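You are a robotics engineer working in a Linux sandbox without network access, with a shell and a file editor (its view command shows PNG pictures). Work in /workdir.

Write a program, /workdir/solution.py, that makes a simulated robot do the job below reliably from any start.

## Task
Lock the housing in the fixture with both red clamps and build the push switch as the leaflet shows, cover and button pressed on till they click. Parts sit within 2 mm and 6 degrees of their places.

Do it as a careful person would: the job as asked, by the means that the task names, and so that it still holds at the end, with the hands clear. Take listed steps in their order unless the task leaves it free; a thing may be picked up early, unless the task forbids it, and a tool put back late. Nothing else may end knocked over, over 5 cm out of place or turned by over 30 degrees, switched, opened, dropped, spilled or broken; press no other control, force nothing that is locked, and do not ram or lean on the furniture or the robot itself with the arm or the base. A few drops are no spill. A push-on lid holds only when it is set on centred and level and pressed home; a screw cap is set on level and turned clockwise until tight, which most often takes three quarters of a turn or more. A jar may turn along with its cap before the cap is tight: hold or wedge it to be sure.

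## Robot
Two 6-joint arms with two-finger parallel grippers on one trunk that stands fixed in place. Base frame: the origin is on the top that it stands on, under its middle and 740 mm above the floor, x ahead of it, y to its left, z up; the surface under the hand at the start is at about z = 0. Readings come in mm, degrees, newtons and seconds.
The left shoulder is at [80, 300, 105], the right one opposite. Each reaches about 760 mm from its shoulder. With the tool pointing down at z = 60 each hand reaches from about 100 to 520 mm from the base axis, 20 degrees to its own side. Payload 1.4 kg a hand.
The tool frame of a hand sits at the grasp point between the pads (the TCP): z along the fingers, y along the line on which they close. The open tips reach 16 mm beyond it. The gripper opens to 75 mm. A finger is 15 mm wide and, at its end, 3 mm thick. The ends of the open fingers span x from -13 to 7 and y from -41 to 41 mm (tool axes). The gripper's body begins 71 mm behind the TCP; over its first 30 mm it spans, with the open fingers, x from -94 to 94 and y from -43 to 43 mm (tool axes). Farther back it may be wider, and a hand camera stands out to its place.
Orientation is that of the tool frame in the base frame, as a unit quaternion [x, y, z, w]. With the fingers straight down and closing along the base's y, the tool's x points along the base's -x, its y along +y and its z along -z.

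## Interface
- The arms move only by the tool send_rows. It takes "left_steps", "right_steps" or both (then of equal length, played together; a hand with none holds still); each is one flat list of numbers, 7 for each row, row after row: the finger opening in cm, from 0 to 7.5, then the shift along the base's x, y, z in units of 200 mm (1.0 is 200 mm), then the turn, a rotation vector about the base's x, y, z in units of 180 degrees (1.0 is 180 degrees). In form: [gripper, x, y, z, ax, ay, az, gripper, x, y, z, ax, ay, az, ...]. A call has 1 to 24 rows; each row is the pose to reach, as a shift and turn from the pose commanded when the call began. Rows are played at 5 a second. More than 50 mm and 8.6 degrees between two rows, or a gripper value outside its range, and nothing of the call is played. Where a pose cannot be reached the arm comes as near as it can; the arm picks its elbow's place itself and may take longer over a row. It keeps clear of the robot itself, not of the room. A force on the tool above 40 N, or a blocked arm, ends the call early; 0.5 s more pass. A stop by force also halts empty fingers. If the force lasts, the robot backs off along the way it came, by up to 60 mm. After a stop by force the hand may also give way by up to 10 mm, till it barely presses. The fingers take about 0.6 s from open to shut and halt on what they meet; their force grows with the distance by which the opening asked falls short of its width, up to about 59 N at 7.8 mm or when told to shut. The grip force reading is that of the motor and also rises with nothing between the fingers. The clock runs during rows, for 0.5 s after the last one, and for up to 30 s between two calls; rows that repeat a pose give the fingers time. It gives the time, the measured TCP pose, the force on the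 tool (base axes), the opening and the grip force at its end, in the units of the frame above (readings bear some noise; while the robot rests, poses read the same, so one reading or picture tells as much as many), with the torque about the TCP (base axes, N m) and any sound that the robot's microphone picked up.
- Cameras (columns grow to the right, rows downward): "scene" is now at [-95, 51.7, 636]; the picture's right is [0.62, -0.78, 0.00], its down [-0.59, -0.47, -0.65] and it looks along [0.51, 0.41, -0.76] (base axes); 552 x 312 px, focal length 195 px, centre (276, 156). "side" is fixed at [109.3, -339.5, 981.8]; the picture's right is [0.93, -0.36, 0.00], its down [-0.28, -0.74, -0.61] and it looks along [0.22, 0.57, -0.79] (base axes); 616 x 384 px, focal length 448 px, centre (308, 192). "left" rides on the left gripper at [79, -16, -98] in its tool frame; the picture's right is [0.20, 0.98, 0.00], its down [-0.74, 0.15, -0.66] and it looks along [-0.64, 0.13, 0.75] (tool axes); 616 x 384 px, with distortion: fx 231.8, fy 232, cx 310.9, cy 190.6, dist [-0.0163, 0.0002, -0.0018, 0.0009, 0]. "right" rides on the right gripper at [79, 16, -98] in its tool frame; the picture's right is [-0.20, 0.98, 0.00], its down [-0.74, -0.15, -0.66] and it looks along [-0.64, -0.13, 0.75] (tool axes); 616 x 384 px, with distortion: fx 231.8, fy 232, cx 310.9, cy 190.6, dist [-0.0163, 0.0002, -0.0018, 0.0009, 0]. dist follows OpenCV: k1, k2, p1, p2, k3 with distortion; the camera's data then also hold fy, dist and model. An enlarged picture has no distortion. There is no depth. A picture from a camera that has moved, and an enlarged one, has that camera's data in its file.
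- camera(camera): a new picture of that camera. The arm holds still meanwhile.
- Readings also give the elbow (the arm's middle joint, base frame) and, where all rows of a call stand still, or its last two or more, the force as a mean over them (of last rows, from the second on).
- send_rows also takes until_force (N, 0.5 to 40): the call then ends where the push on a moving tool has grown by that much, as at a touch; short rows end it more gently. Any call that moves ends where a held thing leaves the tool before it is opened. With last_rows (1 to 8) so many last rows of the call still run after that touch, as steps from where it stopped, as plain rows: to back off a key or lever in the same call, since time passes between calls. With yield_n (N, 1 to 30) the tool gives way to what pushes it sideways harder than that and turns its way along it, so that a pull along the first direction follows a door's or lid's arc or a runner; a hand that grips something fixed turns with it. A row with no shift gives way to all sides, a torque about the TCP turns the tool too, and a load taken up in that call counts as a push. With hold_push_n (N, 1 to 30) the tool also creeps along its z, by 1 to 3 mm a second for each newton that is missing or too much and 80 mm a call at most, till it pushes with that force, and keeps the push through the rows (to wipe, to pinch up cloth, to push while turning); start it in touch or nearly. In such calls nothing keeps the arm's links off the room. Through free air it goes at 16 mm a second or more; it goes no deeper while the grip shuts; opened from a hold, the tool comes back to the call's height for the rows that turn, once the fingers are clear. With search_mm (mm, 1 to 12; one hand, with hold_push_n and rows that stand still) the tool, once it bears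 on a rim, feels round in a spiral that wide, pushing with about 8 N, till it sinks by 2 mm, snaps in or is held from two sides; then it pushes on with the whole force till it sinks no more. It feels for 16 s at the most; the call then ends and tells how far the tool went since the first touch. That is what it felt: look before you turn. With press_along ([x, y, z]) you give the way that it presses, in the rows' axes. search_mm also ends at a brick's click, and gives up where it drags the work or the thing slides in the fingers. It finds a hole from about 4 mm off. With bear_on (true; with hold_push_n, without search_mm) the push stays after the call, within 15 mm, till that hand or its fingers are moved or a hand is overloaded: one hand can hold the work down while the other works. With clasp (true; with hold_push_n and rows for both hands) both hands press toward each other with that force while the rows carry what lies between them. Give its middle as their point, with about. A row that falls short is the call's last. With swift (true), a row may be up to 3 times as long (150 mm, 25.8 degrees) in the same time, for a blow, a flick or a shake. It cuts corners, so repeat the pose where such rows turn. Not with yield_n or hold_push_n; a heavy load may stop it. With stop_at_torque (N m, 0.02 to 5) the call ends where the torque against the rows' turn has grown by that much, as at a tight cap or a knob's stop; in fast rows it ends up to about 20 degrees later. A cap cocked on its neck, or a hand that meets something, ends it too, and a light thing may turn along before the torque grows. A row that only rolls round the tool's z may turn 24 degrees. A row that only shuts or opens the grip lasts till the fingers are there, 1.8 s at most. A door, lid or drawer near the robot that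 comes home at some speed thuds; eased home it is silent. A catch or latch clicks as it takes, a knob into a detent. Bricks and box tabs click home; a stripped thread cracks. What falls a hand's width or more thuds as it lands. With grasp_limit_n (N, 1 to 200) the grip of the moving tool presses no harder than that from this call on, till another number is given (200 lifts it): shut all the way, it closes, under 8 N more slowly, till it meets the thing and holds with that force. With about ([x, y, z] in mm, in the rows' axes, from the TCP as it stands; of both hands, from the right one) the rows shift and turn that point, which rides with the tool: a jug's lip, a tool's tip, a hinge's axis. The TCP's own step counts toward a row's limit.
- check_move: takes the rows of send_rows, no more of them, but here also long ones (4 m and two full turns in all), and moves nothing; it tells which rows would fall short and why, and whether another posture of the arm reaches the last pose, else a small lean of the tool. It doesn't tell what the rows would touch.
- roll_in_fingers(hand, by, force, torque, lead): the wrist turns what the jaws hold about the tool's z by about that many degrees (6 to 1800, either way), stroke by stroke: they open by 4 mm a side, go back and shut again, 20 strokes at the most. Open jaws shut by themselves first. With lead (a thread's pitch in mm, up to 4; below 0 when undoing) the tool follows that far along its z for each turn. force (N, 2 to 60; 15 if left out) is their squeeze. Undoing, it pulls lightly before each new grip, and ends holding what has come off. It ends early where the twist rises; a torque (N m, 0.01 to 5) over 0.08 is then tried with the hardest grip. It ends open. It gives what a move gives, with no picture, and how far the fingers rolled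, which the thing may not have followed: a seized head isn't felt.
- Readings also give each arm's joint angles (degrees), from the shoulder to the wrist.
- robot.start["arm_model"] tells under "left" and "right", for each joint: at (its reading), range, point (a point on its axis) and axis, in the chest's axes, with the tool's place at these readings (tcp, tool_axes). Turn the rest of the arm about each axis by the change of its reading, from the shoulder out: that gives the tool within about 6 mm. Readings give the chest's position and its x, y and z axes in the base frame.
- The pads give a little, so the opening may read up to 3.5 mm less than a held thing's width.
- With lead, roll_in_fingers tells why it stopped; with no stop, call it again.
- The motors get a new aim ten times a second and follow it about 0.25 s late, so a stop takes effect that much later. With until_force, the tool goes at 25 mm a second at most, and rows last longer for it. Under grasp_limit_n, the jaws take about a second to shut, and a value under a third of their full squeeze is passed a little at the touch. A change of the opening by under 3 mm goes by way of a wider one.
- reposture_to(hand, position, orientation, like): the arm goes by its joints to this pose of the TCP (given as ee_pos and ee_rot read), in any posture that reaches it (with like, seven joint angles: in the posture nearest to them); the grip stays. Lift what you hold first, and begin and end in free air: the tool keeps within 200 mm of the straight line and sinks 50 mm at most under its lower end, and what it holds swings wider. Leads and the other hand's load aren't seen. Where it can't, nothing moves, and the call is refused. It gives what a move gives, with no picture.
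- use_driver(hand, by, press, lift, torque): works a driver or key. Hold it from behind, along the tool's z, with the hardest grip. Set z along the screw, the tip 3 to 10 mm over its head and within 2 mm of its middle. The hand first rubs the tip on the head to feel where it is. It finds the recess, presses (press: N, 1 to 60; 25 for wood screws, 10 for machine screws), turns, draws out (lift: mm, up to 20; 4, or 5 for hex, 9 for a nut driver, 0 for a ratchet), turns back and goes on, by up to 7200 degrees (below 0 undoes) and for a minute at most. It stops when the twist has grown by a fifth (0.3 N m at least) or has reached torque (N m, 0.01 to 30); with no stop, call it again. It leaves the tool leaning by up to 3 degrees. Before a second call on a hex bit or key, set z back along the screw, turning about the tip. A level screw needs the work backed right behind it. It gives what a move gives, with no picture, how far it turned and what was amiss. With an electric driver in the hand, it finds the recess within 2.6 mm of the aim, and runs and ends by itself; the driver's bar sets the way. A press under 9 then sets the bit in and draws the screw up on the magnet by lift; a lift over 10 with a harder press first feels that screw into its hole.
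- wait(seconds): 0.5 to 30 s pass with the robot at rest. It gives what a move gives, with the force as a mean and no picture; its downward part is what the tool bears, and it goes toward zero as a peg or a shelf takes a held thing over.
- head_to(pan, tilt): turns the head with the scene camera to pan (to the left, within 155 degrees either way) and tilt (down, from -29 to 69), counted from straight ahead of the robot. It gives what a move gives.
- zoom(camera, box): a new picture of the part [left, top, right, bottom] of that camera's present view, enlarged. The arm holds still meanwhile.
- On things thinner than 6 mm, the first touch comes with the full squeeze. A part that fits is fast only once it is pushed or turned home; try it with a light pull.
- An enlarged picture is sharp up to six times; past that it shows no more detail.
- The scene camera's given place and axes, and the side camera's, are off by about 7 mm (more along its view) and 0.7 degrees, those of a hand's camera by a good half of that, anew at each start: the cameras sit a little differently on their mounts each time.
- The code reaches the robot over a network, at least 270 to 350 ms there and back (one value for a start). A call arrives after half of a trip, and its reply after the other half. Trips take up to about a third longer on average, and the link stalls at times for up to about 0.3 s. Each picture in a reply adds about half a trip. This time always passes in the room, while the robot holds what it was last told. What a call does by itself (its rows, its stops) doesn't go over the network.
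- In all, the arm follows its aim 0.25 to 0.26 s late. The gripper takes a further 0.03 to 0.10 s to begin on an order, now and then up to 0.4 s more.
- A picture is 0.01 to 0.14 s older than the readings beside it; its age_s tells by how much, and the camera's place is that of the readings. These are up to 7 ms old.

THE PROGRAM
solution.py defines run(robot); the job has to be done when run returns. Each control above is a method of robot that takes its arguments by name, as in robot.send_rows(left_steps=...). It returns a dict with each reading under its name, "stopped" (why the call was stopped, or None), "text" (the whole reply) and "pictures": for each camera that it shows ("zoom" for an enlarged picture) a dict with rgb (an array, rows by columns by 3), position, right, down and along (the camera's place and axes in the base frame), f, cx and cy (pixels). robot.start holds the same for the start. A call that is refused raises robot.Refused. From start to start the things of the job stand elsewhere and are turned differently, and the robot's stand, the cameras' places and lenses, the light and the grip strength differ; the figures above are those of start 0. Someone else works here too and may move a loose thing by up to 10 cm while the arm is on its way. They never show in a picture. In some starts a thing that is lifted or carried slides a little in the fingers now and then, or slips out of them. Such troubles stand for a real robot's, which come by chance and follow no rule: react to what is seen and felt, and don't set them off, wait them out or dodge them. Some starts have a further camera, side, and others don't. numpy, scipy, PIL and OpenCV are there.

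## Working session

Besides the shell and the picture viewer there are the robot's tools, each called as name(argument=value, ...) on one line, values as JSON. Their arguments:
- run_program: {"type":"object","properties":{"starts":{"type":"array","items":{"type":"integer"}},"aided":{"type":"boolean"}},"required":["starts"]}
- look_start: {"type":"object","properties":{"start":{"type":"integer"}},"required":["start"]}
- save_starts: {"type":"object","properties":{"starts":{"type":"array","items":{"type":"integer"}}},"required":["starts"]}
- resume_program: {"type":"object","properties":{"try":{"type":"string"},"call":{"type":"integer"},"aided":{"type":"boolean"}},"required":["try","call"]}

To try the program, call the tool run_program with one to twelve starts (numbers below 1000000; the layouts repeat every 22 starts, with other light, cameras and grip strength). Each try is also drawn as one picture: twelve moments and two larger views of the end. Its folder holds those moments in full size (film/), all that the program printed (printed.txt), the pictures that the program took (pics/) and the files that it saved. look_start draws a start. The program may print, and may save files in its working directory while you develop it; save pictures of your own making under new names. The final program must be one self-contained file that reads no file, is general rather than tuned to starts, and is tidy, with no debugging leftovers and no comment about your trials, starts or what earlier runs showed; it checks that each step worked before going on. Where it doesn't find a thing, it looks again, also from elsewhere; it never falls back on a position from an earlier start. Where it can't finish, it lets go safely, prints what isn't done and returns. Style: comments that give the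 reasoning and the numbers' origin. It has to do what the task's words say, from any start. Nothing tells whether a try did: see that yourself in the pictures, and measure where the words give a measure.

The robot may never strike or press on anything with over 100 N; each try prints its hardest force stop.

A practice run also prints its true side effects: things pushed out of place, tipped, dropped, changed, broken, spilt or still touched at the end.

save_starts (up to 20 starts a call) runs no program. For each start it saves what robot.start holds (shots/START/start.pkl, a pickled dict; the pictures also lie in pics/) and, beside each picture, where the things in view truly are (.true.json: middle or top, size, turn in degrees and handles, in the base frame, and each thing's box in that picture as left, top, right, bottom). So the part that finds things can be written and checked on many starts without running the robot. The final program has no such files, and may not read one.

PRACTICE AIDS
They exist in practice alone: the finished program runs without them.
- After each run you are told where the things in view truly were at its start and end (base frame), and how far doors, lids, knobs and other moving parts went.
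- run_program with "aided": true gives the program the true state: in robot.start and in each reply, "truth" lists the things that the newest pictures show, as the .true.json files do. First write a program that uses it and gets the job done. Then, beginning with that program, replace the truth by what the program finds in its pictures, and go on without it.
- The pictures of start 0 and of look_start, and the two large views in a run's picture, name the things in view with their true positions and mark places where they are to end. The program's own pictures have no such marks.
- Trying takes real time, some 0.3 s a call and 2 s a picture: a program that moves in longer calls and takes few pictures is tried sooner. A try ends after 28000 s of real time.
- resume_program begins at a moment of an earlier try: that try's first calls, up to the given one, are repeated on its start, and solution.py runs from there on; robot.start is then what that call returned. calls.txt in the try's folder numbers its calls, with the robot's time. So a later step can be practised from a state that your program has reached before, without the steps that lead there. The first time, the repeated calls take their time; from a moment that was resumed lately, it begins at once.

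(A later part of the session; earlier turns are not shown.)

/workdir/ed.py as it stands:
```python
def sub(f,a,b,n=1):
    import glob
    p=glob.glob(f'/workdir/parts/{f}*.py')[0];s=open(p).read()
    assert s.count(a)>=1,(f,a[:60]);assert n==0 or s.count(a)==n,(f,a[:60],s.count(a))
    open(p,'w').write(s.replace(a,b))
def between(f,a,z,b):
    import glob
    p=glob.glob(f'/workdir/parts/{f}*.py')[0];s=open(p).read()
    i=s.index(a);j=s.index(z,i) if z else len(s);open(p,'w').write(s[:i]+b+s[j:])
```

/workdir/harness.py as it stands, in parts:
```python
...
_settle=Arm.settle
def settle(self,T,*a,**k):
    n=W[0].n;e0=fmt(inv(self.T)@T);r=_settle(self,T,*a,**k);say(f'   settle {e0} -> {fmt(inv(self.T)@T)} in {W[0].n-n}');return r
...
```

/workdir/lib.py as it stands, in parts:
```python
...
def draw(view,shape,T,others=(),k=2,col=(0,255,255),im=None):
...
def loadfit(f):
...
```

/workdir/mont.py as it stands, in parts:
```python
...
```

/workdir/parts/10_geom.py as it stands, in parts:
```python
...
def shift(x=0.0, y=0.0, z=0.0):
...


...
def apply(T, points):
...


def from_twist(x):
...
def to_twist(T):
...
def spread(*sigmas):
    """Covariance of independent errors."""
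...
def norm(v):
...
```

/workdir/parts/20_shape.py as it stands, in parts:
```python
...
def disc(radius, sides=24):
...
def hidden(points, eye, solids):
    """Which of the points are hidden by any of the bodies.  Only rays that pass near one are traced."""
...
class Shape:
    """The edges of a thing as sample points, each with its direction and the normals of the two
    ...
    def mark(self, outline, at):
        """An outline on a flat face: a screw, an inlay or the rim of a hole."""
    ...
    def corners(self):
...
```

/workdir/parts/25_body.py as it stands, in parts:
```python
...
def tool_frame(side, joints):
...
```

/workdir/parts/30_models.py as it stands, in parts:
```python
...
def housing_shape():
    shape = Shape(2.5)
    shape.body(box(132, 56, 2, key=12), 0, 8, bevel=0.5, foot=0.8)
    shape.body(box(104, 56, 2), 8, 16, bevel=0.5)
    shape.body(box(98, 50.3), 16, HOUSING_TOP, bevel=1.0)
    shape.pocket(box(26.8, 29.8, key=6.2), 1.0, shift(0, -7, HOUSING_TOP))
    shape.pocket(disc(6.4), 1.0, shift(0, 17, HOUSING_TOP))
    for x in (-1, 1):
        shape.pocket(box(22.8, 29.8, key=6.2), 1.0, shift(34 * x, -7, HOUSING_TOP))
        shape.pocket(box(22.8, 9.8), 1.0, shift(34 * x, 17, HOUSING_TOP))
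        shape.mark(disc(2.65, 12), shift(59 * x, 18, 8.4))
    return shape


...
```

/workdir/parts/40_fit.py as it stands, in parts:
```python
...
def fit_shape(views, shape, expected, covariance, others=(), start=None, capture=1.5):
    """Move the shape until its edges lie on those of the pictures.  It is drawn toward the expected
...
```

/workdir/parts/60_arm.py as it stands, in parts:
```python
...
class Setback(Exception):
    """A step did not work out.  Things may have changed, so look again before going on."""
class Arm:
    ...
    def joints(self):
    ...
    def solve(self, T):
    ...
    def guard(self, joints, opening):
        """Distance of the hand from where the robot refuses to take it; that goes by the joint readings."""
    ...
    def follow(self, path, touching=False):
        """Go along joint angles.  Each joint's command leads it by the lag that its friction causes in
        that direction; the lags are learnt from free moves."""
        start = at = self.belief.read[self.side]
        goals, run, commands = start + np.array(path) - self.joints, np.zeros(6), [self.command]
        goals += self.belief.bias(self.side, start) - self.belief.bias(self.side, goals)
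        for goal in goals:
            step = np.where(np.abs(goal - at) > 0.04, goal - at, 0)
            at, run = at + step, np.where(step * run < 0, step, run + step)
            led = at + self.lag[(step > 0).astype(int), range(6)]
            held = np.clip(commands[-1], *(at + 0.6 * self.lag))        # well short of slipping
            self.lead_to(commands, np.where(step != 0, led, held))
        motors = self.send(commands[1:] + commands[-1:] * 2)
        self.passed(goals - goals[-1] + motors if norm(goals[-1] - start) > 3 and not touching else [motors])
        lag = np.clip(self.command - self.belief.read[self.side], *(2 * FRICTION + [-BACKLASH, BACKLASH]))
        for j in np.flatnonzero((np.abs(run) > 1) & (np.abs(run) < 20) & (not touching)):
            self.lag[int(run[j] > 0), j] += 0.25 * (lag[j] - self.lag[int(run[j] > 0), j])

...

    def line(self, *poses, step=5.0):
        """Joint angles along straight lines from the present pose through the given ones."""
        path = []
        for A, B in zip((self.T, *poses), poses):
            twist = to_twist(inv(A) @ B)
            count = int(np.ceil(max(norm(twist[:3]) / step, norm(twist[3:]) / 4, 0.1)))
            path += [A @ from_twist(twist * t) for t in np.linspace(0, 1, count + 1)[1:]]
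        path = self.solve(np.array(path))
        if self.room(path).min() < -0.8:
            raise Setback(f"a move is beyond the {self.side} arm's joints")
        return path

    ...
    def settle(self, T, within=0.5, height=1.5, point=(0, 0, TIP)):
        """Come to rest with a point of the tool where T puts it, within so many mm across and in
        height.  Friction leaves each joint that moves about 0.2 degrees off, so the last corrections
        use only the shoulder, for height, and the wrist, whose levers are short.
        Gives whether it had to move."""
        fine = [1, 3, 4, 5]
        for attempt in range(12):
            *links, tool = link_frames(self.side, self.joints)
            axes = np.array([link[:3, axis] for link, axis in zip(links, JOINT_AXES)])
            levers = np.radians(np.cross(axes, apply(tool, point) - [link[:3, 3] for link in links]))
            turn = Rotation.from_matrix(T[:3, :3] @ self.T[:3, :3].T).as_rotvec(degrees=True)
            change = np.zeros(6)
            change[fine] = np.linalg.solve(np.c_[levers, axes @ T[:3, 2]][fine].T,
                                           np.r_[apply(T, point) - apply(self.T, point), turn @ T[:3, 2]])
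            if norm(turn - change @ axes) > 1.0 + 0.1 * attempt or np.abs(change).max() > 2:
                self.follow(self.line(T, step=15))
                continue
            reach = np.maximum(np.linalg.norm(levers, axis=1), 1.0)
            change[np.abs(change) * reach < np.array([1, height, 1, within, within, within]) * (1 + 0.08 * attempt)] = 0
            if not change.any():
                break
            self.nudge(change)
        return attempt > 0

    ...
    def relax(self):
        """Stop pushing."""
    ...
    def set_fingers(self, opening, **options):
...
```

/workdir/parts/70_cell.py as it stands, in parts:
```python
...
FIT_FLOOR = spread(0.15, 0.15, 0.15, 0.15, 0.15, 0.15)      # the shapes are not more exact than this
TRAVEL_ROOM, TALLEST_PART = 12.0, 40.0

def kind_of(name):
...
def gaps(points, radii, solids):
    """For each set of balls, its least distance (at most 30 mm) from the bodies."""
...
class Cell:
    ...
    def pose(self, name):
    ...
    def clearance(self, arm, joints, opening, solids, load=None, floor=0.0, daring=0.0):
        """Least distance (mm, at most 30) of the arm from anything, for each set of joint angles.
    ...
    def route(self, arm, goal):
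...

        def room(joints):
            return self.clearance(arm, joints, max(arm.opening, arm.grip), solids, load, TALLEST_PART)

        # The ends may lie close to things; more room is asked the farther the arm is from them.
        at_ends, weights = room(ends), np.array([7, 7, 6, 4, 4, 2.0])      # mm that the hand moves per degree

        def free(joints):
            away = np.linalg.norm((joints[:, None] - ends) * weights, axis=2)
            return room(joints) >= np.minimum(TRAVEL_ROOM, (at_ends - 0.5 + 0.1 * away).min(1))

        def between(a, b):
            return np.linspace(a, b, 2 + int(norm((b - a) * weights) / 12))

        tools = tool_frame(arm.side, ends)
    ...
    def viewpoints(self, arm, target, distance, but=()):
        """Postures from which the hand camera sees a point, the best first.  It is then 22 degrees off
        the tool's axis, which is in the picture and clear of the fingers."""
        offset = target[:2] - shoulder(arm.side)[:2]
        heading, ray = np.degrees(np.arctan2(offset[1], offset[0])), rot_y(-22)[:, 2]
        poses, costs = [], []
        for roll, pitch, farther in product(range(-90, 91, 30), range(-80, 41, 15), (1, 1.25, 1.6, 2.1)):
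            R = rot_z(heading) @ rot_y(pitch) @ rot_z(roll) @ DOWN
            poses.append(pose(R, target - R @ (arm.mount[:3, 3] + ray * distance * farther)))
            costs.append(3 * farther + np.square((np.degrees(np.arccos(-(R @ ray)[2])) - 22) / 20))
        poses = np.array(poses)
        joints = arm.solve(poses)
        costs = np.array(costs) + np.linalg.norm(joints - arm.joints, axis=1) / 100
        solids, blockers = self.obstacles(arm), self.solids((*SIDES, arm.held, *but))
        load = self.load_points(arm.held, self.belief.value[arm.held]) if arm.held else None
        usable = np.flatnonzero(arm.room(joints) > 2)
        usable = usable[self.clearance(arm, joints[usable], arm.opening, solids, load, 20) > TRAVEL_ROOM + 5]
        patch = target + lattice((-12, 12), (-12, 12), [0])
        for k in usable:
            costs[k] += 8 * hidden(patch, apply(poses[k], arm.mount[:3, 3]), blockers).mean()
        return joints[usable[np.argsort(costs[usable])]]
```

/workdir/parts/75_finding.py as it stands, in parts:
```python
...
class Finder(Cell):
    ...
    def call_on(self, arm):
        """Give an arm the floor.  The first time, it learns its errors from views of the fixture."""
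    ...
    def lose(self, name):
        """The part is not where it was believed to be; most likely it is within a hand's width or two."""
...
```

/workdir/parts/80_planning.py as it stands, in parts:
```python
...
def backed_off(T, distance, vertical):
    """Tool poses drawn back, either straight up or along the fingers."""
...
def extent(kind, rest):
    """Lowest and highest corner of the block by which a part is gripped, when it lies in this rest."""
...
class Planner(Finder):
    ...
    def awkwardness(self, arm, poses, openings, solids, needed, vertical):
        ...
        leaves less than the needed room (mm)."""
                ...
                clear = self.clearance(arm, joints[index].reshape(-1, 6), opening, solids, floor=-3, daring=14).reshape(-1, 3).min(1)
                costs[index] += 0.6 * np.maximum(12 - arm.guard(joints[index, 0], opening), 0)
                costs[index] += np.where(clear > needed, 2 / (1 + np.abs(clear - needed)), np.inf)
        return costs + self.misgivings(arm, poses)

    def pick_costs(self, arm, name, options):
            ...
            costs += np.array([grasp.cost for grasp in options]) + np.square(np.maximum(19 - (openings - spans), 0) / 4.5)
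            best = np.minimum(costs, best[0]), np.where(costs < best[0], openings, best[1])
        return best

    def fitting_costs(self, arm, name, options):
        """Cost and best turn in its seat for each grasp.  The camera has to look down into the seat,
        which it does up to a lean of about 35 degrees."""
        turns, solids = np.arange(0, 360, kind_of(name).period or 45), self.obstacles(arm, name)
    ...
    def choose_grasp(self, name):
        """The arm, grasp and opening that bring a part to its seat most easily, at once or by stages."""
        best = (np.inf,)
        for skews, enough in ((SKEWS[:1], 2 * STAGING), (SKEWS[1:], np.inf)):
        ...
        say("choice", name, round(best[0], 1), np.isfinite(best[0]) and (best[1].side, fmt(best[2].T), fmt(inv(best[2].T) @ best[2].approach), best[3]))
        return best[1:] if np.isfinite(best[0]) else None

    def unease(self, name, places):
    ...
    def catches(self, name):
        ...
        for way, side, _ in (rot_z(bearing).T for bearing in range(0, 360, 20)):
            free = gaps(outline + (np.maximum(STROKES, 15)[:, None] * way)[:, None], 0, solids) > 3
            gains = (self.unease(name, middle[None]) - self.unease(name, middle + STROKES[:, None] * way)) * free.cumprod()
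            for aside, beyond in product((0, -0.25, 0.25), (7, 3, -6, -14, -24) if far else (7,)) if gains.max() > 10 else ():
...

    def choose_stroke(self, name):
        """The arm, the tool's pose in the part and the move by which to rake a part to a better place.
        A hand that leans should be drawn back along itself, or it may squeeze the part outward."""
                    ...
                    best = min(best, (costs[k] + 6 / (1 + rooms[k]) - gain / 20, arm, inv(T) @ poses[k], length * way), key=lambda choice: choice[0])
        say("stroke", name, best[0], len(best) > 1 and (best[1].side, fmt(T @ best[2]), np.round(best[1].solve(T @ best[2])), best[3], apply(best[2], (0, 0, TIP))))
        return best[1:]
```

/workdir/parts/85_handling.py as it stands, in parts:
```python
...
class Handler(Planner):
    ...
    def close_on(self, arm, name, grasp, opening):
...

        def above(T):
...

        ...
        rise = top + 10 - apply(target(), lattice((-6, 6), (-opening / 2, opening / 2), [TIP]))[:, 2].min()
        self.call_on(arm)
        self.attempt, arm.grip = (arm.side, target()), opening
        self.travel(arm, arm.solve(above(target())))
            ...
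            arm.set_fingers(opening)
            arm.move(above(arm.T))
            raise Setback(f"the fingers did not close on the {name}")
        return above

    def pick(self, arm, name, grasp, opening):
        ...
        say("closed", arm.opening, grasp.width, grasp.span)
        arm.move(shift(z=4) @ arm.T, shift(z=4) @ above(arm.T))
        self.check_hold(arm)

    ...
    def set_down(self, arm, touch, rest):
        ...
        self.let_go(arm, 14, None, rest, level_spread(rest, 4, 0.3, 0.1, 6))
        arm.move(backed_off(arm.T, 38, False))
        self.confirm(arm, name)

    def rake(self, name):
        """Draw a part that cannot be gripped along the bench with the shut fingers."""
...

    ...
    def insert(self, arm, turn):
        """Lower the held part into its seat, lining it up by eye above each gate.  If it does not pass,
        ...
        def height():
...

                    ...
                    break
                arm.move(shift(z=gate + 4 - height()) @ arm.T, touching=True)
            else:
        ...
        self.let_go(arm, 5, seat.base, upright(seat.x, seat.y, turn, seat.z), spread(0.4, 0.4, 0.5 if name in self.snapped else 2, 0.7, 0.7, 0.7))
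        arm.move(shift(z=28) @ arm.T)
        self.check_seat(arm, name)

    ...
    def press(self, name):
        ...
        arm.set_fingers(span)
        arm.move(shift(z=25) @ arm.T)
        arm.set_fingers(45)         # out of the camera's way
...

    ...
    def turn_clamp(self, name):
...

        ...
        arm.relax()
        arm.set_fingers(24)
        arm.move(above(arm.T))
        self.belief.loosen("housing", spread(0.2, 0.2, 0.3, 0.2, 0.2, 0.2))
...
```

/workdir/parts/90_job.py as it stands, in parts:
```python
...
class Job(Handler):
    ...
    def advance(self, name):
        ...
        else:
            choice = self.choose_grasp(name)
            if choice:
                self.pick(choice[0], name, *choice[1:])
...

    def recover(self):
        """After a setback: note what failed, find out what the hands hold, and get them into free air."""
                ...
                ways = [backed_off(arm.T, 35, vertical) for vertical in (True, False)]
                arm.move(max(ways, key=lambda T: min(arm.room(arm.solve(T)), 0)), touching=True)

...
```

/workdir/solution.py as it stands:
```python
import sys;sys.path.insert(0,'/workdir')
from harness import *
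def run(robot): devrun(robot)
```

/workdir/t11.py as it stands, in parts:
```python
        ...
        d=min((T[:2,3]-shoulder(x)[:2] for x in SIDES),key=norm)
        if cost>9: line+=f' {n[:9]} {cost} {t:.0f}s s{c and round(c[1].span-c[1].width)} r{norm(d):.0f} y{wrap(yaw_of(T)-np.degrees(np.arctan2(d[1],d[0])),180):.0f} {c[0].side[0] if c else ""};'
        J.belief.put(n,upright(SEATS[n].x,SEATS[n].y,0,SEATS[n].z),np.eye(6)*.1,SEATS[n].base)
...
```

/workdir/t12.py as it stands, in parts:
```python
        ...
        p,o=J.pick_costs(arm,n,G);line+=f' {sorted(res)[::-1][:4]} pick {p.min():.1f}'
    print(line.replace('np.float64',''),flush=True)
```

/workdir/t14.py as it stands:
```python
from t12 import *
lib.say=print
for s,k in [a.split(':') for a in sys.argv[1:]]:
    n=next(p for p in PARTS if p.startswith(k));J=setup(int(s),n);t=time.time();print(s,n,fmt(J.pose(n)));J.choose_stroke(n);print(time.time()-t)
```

```bash
cd /workdir && python3 - <<'EOF'
from ed import *
# routes: separate margins
between('70','''        def room(joints):
            return self.clearance(arm, joints, max(arm.opening, arm.grip)''','''        def between(a, b):''','''        def room(joints):
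            """Room from the known bodies and, apart from that, from a layer that holds any unknown part."""
            opening = max(arm.opening, arm.grip)
            return np.c_[self.clearance(arm, joints, opening, solids, load, daring=100), self.clearance(arm, joints, opening, [], load, TALLEST_PART)]

        # The ends may lie close to things; more room is asked the farther the arm is from them.
        at_ends, weights = room(ends), np.array([7, 7, 6, 4, 4, 2.0])      # mm that the hand moves per degree

        def free(joints):
            away = np.linalg.norm((joints[:, None] - ends) * weights, axis=2)[..., None]
            return (room(joints) >= np.minimum(TRAVEL_ROOM, (at_ends - 0.5 + 0.1 * away).min(1))).all(1)

''')
sub('70','TRAVEL_ROOM, TALLEST_PART = 12.0, 40.0','TRAVEL_ROOM, TALLEST_PART = 15.0, 40.0')
sub('70','> TRAVEL_ROOM + 5]','> TRAVEL_ROOM + 2]')
# blocked arm, loose retreats
sub('60','''        lag = np.clip(self.command - self.belief.read[self.side]''','''        if not touching and norm(np.diff(tool_frame(self.side, [motors, goals[-1]])[:, :3, 3], axis=0)) > 20:
            self.relax()
            raise Setback(f"something is in the {self.side} arm's way")
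        lag = np.clip(self.command - self.belief.read[self.side]''')
between('60','    def line(self, *poses, step=5.0):','    def settle(','''    def line(self, *poses, step=8.0):
        """Joint angles along straight lines from the present pose through the given ones."""
        path = []
        for A, B in zip((self.T, *poses), poses):
            twist = to_twist(inv(A) @ B)
            count = int(np.ceil(max(norm(twist[:3]) / step, norm(twist[3:]) / 4, 0.1)))
            path += [A @ from_twist(twist * t) for t in np.linspace(0, 1, count + 1)[1:]]
        return self.solve(np.array(path))

    def move(self, *poses, step=8.0, touching=False):
        path = self.line(*poses, step=step)
        if self.room(path).min() < -0.8:
            raise Setback(f"a move is beyond the {self.side} arm's joints")
        self.follow(path, touching=touching)

    def withdraw(self, *poses):
        """Move away from things, as nearly along the lines as the joints allow."""
        path = np.clip(self.line(*poses), JOINT_LOW + self.offsets, JOINT_HIGH + self.offsets)
        self.follow([self.joints, *path[np.isfinite(path).all(1)]], touching=True)

''')
sub('60','self.follow(self.line(T, step=15))','self.move(T, step=15)')
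sub('85','''            arm.move(above(arm.T))
            raise Setback(f"the fingers did not''','''            arm.withdraw(above(arm.T))
            raise Setback(f"the fingers did not''')
sub('85','arm.move(shift(z=4) @ arm.T, shift(z=4) @ above(arm.T))','arm.withdraw(shift(z=4) @ arm.T, shift(z=4) @ above(arm.T))')
sub('85','arm.move(backed_off(arm.T, 38, False))','arm.withdraw(backed_off(arm.T, 38, False))')
sub('85','arm.move(shift(z=gate + 4 - height()) @ arm.T, touching=True)','arm.withdraw(shift(z=gate + 4 - height()) @ arm.T)')
sub('85','arm.move(shift(z=28) @ arm.T)','arm.withdraw(shift(z=28) @ arm.T)')
sub('85','arm.move(shift(z=25) @ arm.T)','arm.withdraw(shift(z=25) @ arm.T)')
sub('85','''        arm.set_fingers(24)
        arm.move(above(arm.T))''','''        arm.set_fingers(24)
        arm.withdraw(above(arm.T))''')
sub('90','arm.move(max(ways, key=lambda T: min(arm.room(arm.solve(T)), 0)), touching=True)','arm.withdraw(max(ways, key=lambda T: min(arm.room(arm.solve(T)), 0)))')
# guards as last resort
sub('80','''                costs[index] += 0.6 * np.maximum(12 - arm.guard(joints[index, 0], opening), 0)
''','''                costs[index] += np.interp(arm.guard(joints[index, 0], opening), (-12, -2, 2, 12), (30, 20, 5, 0))
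''')
# visibility
sub('80','''            best = np.minimum(costs, best[0]), np.where(costs < best[0], openings, best[1])
        return best
''','''            best = np.minimum(costs, best[0]), np.where(costs < best[0], openings, best[1])
        body = apply(self.pose(name), kind_of(name).corners[::2])
        for k in np.flatnonzero(np.isfinite(best[0])):      # the hand camera has to see the part
            best[0][k] += 30 * hidden(body, apply(poses[k], arm.mount[:3, 3]), solids).mean() ** 2
        return best
''')
# rake vs grasp
sub('80','''            free = gaps(outline + (np.maximum(STROKES, 15)[:, None] * way)[:, None], 0, solids) > 3
''','''            room = gaps(outline + (STROKES[:, None] * way)[:, None], 0, solids)
            free = room > min(3, room[0] - 0.5)
''')
sub('80','''"""The arm, grasp and opening that bring a part to its seat most easily, at once or by stages."""
        best = (np.inf,)''','''"""The cost, arm, grasp and opening that bring a part to its seat most easily, at once or by stages."""
        best = (np.inf,)''')
sub('80','        return best[1:] if np.isfinite(best[0]) else None\n','        return best\n')
sub('80','''"""The arm, the tool's pose in the part and the move by which''','''"""The cost, the arm, the tool's pose in the part and the move by which''')
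sub('80','''best[3], apply(best[2], (0, 0, TIP))))
        return best[1:]''','''best[3], apply(best[2], (0, 0, TIP))))
        return best''')
between('85','    def rake(self, name):','        self.call_on(arm)\n        tool, dip','''    def rake(self, arm, name, stroke, move):
        """Draw a part along the bench with the shut fingers."""
''')
between('90','''        else:
            choice = self.choose_grasp(name)''','    def recover(','''        else:
            self.fetch(name)

    def fetch(self, name):
        """Pick a part up, unless it is better raked to an easier place first.  Slender ones may tip over."""
        (low, high), grasp = extent(kind_of(name), self.pose(name)), self.choose_grasp(name)
        raking = 15 + 3 * high[2] / min(kind_of(name).size[:2])
        stroke = self.choose_stroke(name) if grasp[0] > raking - 5 and not self.belief.parent[name] else [np.inf]
        if raking + stroke[0] < grasp[0]:
            self.rake(stroke[1], name, *stroke[2:])
        elif np.isfinite(grasp[0]):
            self.pick(grasp[1], name, *grasp[2:])
        else:
            self.lose(name)         # a fresh look may show it otherwise
            raise Setback(f"the {name} cannot be gripped")

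''')
sub('90','''        (low, high), grasp = extent(kind_of(name), self.pose(name)), self.choose_grasp(name)
        raking = 15 + 3 * high[2] / min(kind_of(name).size[:2])
''','''        grasp, size = self.choose_grasp(name), kind_of(name).size
        raking = 15 + 3 * size[2] / min(size[:2])
''')
sub('30','''    shape.body(box(98, 50.3), 16, HOUSING_TOP, bevel=1.0)
''','''    x, _, z = shape.samples[:, :3].T
    shape.samples = shape.samples[(np.abs(x) > 50) | (np.abs(z - 8) > 1)]       # the long sides are flush there
    shape.body(box(98, 50.3), 16, HOUSING_TOP, bevel=1.0)
''')
EOF
sed -i 's/c and round(c\[1\].span-c\[1\].width)/len(c)>1 and round(c[2].span-c[2].width)/; s/c\[0\].side\[0\] if c else/c[1].side[0] if len(c)>1 else/' t11.py
python3 t14.py 8:con
cat > v/q.py <<'EOF'
import sys;sys.path.insert(0,'/workdir')
from lib import *
from scipy.optimize import minimize
what=sys.argv[1]
F=[loadfit(f) for f in sorted(glob.glob(f'runs/035_start*/fits/*_{what}.pkl'))]
F=[(v,d) for v,d in F if v.f>1000 and d['fit'][2,3]<30][:16];print(len(F))
def lamp(p):
    s=Shape(1.2);s.body(disc(6),0,p[0],foot=p[4]);s.body(disc(p[1]),p[0],p[2]);s.mark(disc(p[3]),shift(z=p[2]));return s
def button(p):
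    s=Shape(1.5);s.body(disc(12),0,p[0],bevel=p[1],foot=p[2]);return s
def sc(s,show=False):
    fits=[fit_shape([v],s,d['E'],spread(3,3,3,.5,.5,3),d['others'],d['fit'],1.0) for v,d in F]
    if show:
        print([round(f.support,2) for f in fits],np.mean([f.T[2,3]-d['E'][2,3] for f,(v,d) in zip(fits,F)]))
        ims=[draw(v,s,f.T,d['others'],k=2)[100:668,300:932] for f,(v,d) in zip(fits,F)][:12:2];cv2.imwrite(f'v/{what}.png',np.vstack([np.hstack(ims[:3]),np.hstack(ims[3:6])]))
    return np.mean([f.support for f in fits])
print(sc(KINDS[what].shape,True))
fn,p={'lamp':(lamp,[16,5.5,30,5,1]),'button':(button,[15,1.6,1])}[what];p=np.array(p,float);b=sc(fn(p))
for step in(1,.5,.25):
    for i in range(len(p)):
        for sg in(1,-1):
            while True:
                q=p.copy();q[i]+=sg*step*(.5 if (what=='lamp' and i in(1,3,4)) else 1)
                if q.min()<.05: break
                c=sc(fn(q))
                if c>b+.001: b,p=c,q
                else: break
    print(p,b,flush=True)
sc(fn(p),True)
EOF
(python3 v/q.py lamp > v/l.txt &  python3 v/q.py button; wait; cat v/l.txt) | sed 's/np.float64//g'; python3 mont.py v/a.png 1 0.7 v/lamp.png v/button.png
```

```text
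8 contact unit (113.0 372.0 0.0 | 0.0 0.0 135.0)
stroke contact unit -2.602510218904035 ('left', '(119.6 350.5 39.4 | 106.3 -105.9 -2.0)', array([ 51.,  -1.,  48., -17.,   5.,  40.]), array([ 18.23, 103.4 ,   0.  ]), array([-19.45,  18.22,  26.05]))
8.968048334121704
16
[(0.64), (0.62), (0.63), (0.5), (0.69), (0.5), (0.5), (0.52), (0.68), (0.61), (0.58), (0.74), (0.73), (0.66), (0.67), (0.6)] 0.172995225456144
0.6154498776300089
[15.   2.6  1. ] 0.6306832978854651
[15.5  2.6  1. ] 0.7204992493123479
[15.5   2.6   1.25] 0.7264624709844165
[(0.76), (0.7), (0.7), (0.67), (0.76), (0.68), (0.74), (0.56), (0.77), (0.73), (0.7), (0.81), (0.77), (0.78), (0.8), (0.71)] 1.2118576671108228
16
[(0.51), (0.53), (0.41), 0.0, 0.0, 0.0, 0.0, 0.0, 0.0, 0.0, 0.0, 0.0, (0.51), (0.59), (0.57), (0.63)] 0.18843186466245504
0.23499490887101437
[15.   6.  30.   5.   0.5] 0.22331627593231285
[15.5   6.   30.    5.    0.75] 0.23957773469276217
[15.5   6.   30.    5.    0.75] 0.23957773469276217
[(0.61), (0.64), (0.52), 0.0, 0.0, 0.0, 0.0, 0.0, 0.0, 0.0, 0.0, 0.0, (0.62), (0.42), (0.41), (0.61)] 0.04512548347068433
```

View /workdir/v/a.png

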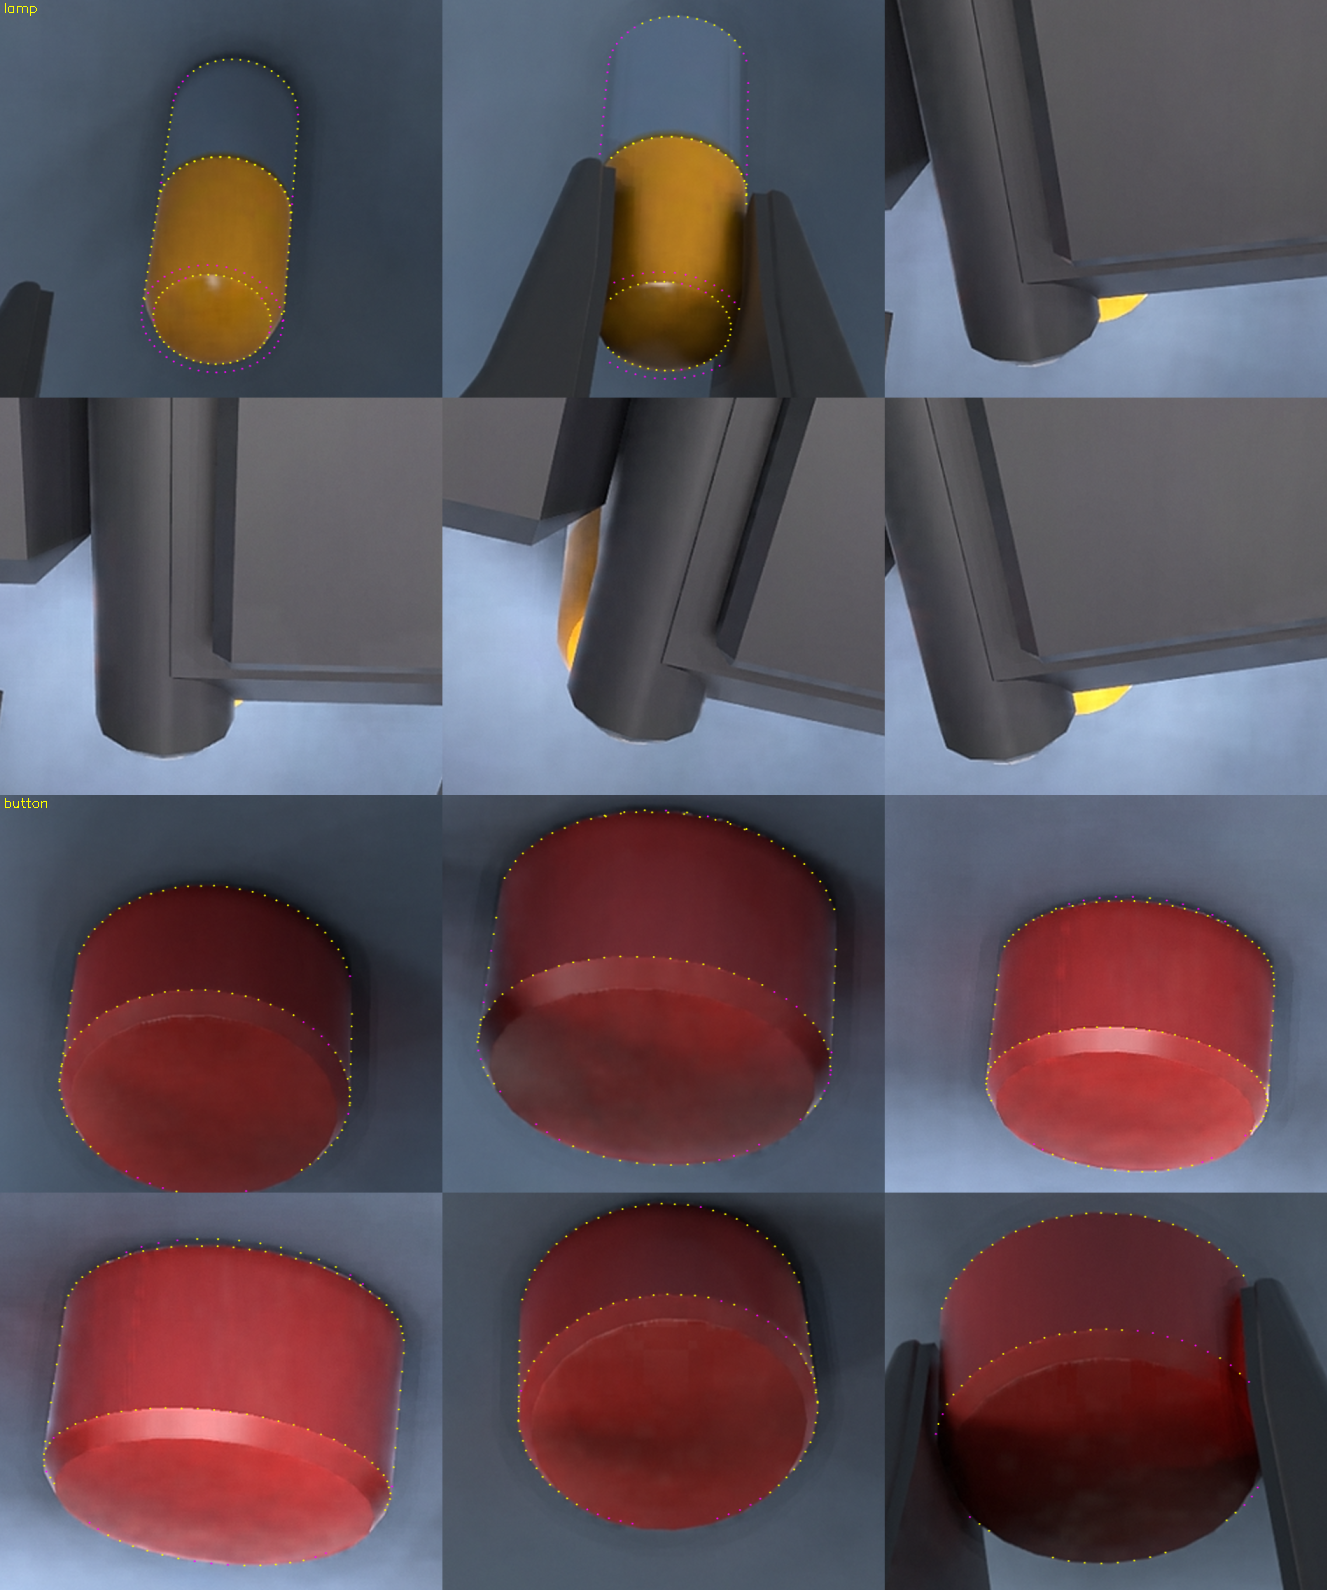

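```bash
cd /workdir && ls && wc parts/*.py && cat head.txt && cat build.py && cat parts/30_models.py
```

```text
KEEP
__pycache__
ba.py
ba2.py
ba3.py
build.py
cal0.py
cal1.py
cal2.py
dims.py
dimsfinger.py
dimsfix.py
ed.py
fr.py
fr2.py
harness.py
head.txt
layouts.json
lib.py
mktruth.py
mont.py
parts
parts_bak_ctx4
parts_bak_ctx7
pics
runs
shots
solution.py
src
start0
stiff.py
t1.py
t10.py
t11.py
t12.py
t13.py
t14.py
t2.py
t3.py
t4.py
t5.py
t6.py
t7.py
t8.py
t9.py
tab.py
tr.sh
v
   102    320   2660 parts/10_geom.py
   157    974   7510 parts/20_shape.py
   149   1189   7674 parts/25_body.py
   167   1045   7817 parts/30_models.py
   123    888   6726 parts/40_fit.py
   113    826   6765 parts/45_search.py
   116    742   5611 parts/50_belief.py
   209   1347  12065 parts/60_arm.py
   230   1450  12569 parts/70_cell.py
   251   1564  14543 parts/75_finding.py
   268   2530  18893 parts/80_planning.py
   294   1776  15827 parts/85_handling.py
   108    495   4903 parts/90_job.py
  2287  15146 123563 total
"""Clamp the housing in the fixture and build the push switch on it."""
# build.py final|dev [cp path]  -> solution.py
import sys,glob,re,ast
def final():
    src=open('/workdir/head.txt').read()
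    for f in sorted(glob.glob('/workdir/parts/*.py')):
        t=open(f).read().strip('\n')
        t='\n'.join(l for l in t.split('\n') if not re.match(r'\s*say\(',l))
        src+=('' if src.endswith('"""\n') else '\n\n')+t+'\n'
    ast.parse(src);return src
if sys.argv[1]=='final': s=final()
else: s="import sys;sys.path.insert(0,'/workdir')\nfrom harness import *\ndef run(robot): devrun(robot%s)\n"%(','+repr(glob.glob(sys.argv[2])[0]) if len(sys.argv)>2 else '')
open(sys.argv[3] if len(sys.argv)>3 else '/workdir/solution.py','w').write(s)
# ======================================================================================
# The things of the job.  Sizes were measured in close pictures of the hand cameras.
# Each frame has its origin under the middle of the thing.  In the built switch all are turned like
# the fixture: x from the left clamp to the right one, y to the back, where the teal sensor sits.
# ======================================================================================

NEST_FLOOR, NEST_TOP = 62.0, 68.7       # heights of the fixture's nest
HOUSING_TOP = 22.0
CLAMP_PIVOT = 83.0                      # from the middle of the nest


def clamp_pose(end, angle):
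    """Pose in the fixture of the left (end -1) or right (+1) clamp; it is open at 0 and shut at 90."""
    return upright(end * CLAMP_PIVOT, 0, -end * angle)


def clamp_shape():
    shape = Shape(1.5)
    shape.body(box(7.8, 29.6, 2), 78, 100.2, bevel=1.2, at=shift(y=-0.9))
    nose = [(-7.9, 9.8), (-7.9, -9.9), (-4.95, -26.7), (4.95, -26.7), (7.9, -9.9), (7.9, 9.8)]
    shape.slab([(x, y, 78) for x, y in nose], 6.0)
    return shape


def fixture_shape():
    shape = Shape(4.0)
    shape.body(box(330, 122, 8), 0, 12.2, bevel=0.5)
    shape.body(box(208, 104, 10), 50, 61.7, bevel=0.5)
    shape.body(box(146.5, 76, 6), 61.7, NEST_TOP, bevel=0.5)
    shape.pocket(box(132.8, 56.8, key=12.2), 1.5, shift(z=NEST_TOP))
    shape.body(box(32, 12, 2), 66.7, 78.7, bevel=1.5, at=shift(-30, 45))
    for y in (-1, 1):
        for x in (-1, 0, 1):
            shape.mark(disc(2.1, 12), shift(45 * x, 33.45 * y, 68.9))
        for x in (-1, 1):
            shape.mark(disc(4.05, 12), shift(92 * x, 40 * y, 62.3))
            shape.mark(disc(5, 12), shift(153 * x, 49.5 * y, 12.7))
    # Uprights, motor and cable get no edges; they only hide things and stand in the way.
    for inner, outer in ((-104, -122), (104, 126)):
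        shape.solids.append(hull([(x, y * half, z) for x in (inner, outer) for y in (-1, 1)
                                  for half, z in ((47, 0), (22, 67))]))
    shape.solids += [block((-104, 104), (-38, 38), (0, 50)), block((-182, -122), (-21, 21), (18, 61)),
                     block((-172, -143), (21, 84), (24, 56)), block((-166, -150), (84, 119), (0, 46))]
    return shape


def plates_shape():
    """The arms' base plates, in the base frame.  They are the landmarks for the head camera."""
    shape = Shape(2.5)
    for y in (-300, 300):
        shape.body(box(70, 200, 5), 0, 2, at=shift(60, y))
        for x, along in product((40, 80), (-90, -50, 50, 90)):
            shape.mark(disc(3.2, 12), shift(x, y + along, 1))
    return shape


def leaflet_shape():
    """An A3 sheet that leans back over its own foot."""
    shape = Shape(14.0)
    shape.slab([(-210, -96, 3), (210, -96, 3), (210, 51, 265), (-210, 51, 265)], 2.0)
    shape.slab([(-210, -96, 2), (210, -96, 2), (210, 96, 2), (-210, 96, 2)], 2.0)
    return shape


def housing_shape():
    shape = Shape(2.5)
    shape.body(box(132, 56, 2, key=12), 0, 8, bevel=0.5, foot=0.8)
    shape.body(box(104, 56, 2), 8, 16, bevel=0.5)
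    x, _, z = shape.samples[:, :3].T
    shape.samples = shape.samples[(np.abs(x) > 50) | (np.abs(z - 8) > 1)]       # the long sides are flush there
    shape.body(box(98, 50.3), 16, HOUSING_TOP, bevel=1.0)
    shape.pocket(box(26.8, 29.8, key=6.2), 1.0, shift(0, -7, HOUSING_TOP))
    shape.pocket(disc(6.4), 1.0, shift(0, 17, HOUSING_TOP))
    for x in (-1, 1):
        shape.pocket(box(22.8, 29.8, key=6.2), 1.0, shift(34 * x, -7, HOUSING_TOP))
        shape.pocket(box(22.8, 9.8), 1.0, shift(34 * x, 17, HOUSING_TOP))
        shape.mark(disc(2.65, 12), shift(59 * x, 18, 8.4))
    return shape


def contact_shape():
    shape = Shape(1.3)
    shape.body(box(26, 29, 0.7, key=6), 0, 25, bevel=0.6, foot=1.0)
    shape.body(disc(3.5, 16), 25, 39, bevel=0.5)
    for x in (-1, 1):
        shape.mark(box(5, 14), shift(9.5 * x, 2, 25.05))
    return shape


def terminal_shape():
    shape = Shape(1.3)
    shape.body(box(22, 29, 0.7, key=6), 0, 25, bevel=0.5, foot=1.1)
    for y in (-8, 0, 8):
        shape.mark(disc(3.05, 16), shift(2.1, y, 25))
    return shape


def cord_grip_shape():
    shape = Shape(1.2)
    shape.body(box(22, 9, 0.8), 0, 23.5, bevel=0.5, foot=1.0)
    for end in (-1, 1):
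        shape.mark(disc(2.44, 12), shift(7.5 * end, 0, 24))
        shape.mark(disc(3.1, 16), pose(rot_x(90 * end), (0, -4.55 * end, 16.8)))
    return shape


def lamp_shape():
    shape = Shape(1.2)
    shape.body(disc(6), 0, 16, foot=1.0)
    shape.body(disc(5.8), 16, 32, bevel=2.0)
    return shape


def cover_shape():
    shape = Shape(2.2)
    shape.body(box(104, 56, 2), 0, 19, bevel=0.5)
    shape.mark(disc(7.05), shift(0, 17, 19))
    shape.mark(disc(4.7), shift(0, -7, 19))
    return shape


def button_shape():
    shape = Shape(1.5)
    shape.body(disc(12), 0, 15, bevel=1.6, foot=1.0)
    return shape


def lattice(xs, ys, zs):
    return np.array([(x, y, z) for x in np.linspace(*xs, 4) for y in np.linspace(*ys, 3) for z in zs], float)


class Kind:
    """What is known of a kind of thing.  Its tint (mean and spread of log red/green, log blue/green
    and log green, each less the bench's) shows at the coloured points; it looks the same after a
    turn by its period (0 if it is round); the grain (mm) is the step of a first, coarse search;
    the size is that of the block by which it is gripped."""

    def __init__(self, shape, tint, spreads, coloured, period, grain, size=None):
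        self.shape, self.sketch = shape, shape.thinned(250)
        self.tint, self.spreads, self.coloured = tint, spreads, coloured
        self.period, self.grain, self.size = period, grain, size
        self.corners = shape.corners[ConvexHull(shape.corners).vertices]
        self.radius = np.hypot(*self.corners[:, :2].T).max()

    def rests(self):
        """Its poses on a level surface: upright first, then on its sides and upside down."""
        turns = [np.eye(3), rot_x(90), rot_x(180)] + [rot_y(90)] * (self.period > 0)
        turns += [rot_x(-90), rot_y(-90)] * (self.period == 360)
        body = self.shape.solids[0].middle
        return [pose(R, (*-(R @ body)[:2], -(self.corners @ R.T)[:, 2].min())) for R in turns]


WHITE, RED = (0.14, -0.16, 0.55), (1.0, -0.12, -0.6)
SHEET = np.array([(x, -96 + 147 * t, 3 + 262 * t) for x in np.linspace(-195, 195, 7) for t in np.linspace(0.05, 0.95, 6)])
KINDS = {
    "fixture": Kind(fixture_shape(), (-0.95, -0.18, 0.17), (0.3, 0.08, 0.5), lattice((-40, -20), (43, 47), [76]), 360, 8),
    "leaflet": Kind(leaflet_shape(), WHITE, (0.05, 0.05, 0.5), SHEET, 360, 16),
    "clamp": Kind(clamp_shape(), RED, (0.3, 0.12, 0.5), lattice((-2, 2), (-12, 12), [83, 95]), 360, 2),
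    "housing": Kind(housing_shape(), (0.12, -0.09, 0.1), (0.05, 0.05, 0.5), lattice((-56, 56), (-24, 24), [7]), 360, 3, (132, 56, 16)),
    "contact unit": Kind(contact_shape(), (0.11, -0.09, -0.8), (0.08, 0.09, 0.4), lattice((-9, 9), (-11, 11), [4, 14]), 360, 2, (26, 29, 25)),
    "orange terminal": Kind(terminal_shape(), (0.8, -0.6, -0.35), (0.17, 0.17, 0.5), lattice((-8, 8), (-11, 11), [4, 20]), 360, 2, (22, 29, 25)),
    "green terminal": Kind(terminal_shape(), (-0.47, -0.6, -0.05), (0.15, 0.15, 0.5), lattice((-8, 8), (-11, 11), [4, 20]), 360, 2, (22, 29, 25)),
    "cord grip": Kind(cord_grip_shape(), (0.14, -0.14, 0.3), (0.05, 0.05, 0.35), lattice((-8, 8), (-2, 2), [4, 20]), 180, 1.5, (22, 9, 23.5)),
    "lamp": Kind(lamp_shape(), (0.48, -1.05, 0.15), (0.14, 0.35, 0.4), lattice((-2, 2), (-2, 2), [21, 28]), 0, 1.5, (11.6, 11.6, 32)),
    "cover": Kind(cover_shape(), WHITE, (0.05, 0.05, 0.3), lattice((-46, 46), (-23, 23), [4, 15]), 360, 3, (104, 56, 19)),
    "button": Kind(button_shape(), RED, (0.3, 0.12, 0.5), lattice((-7, 7), (-6, 6), [4, 11]), 0, 2, (24, 24, 14)),
}
```

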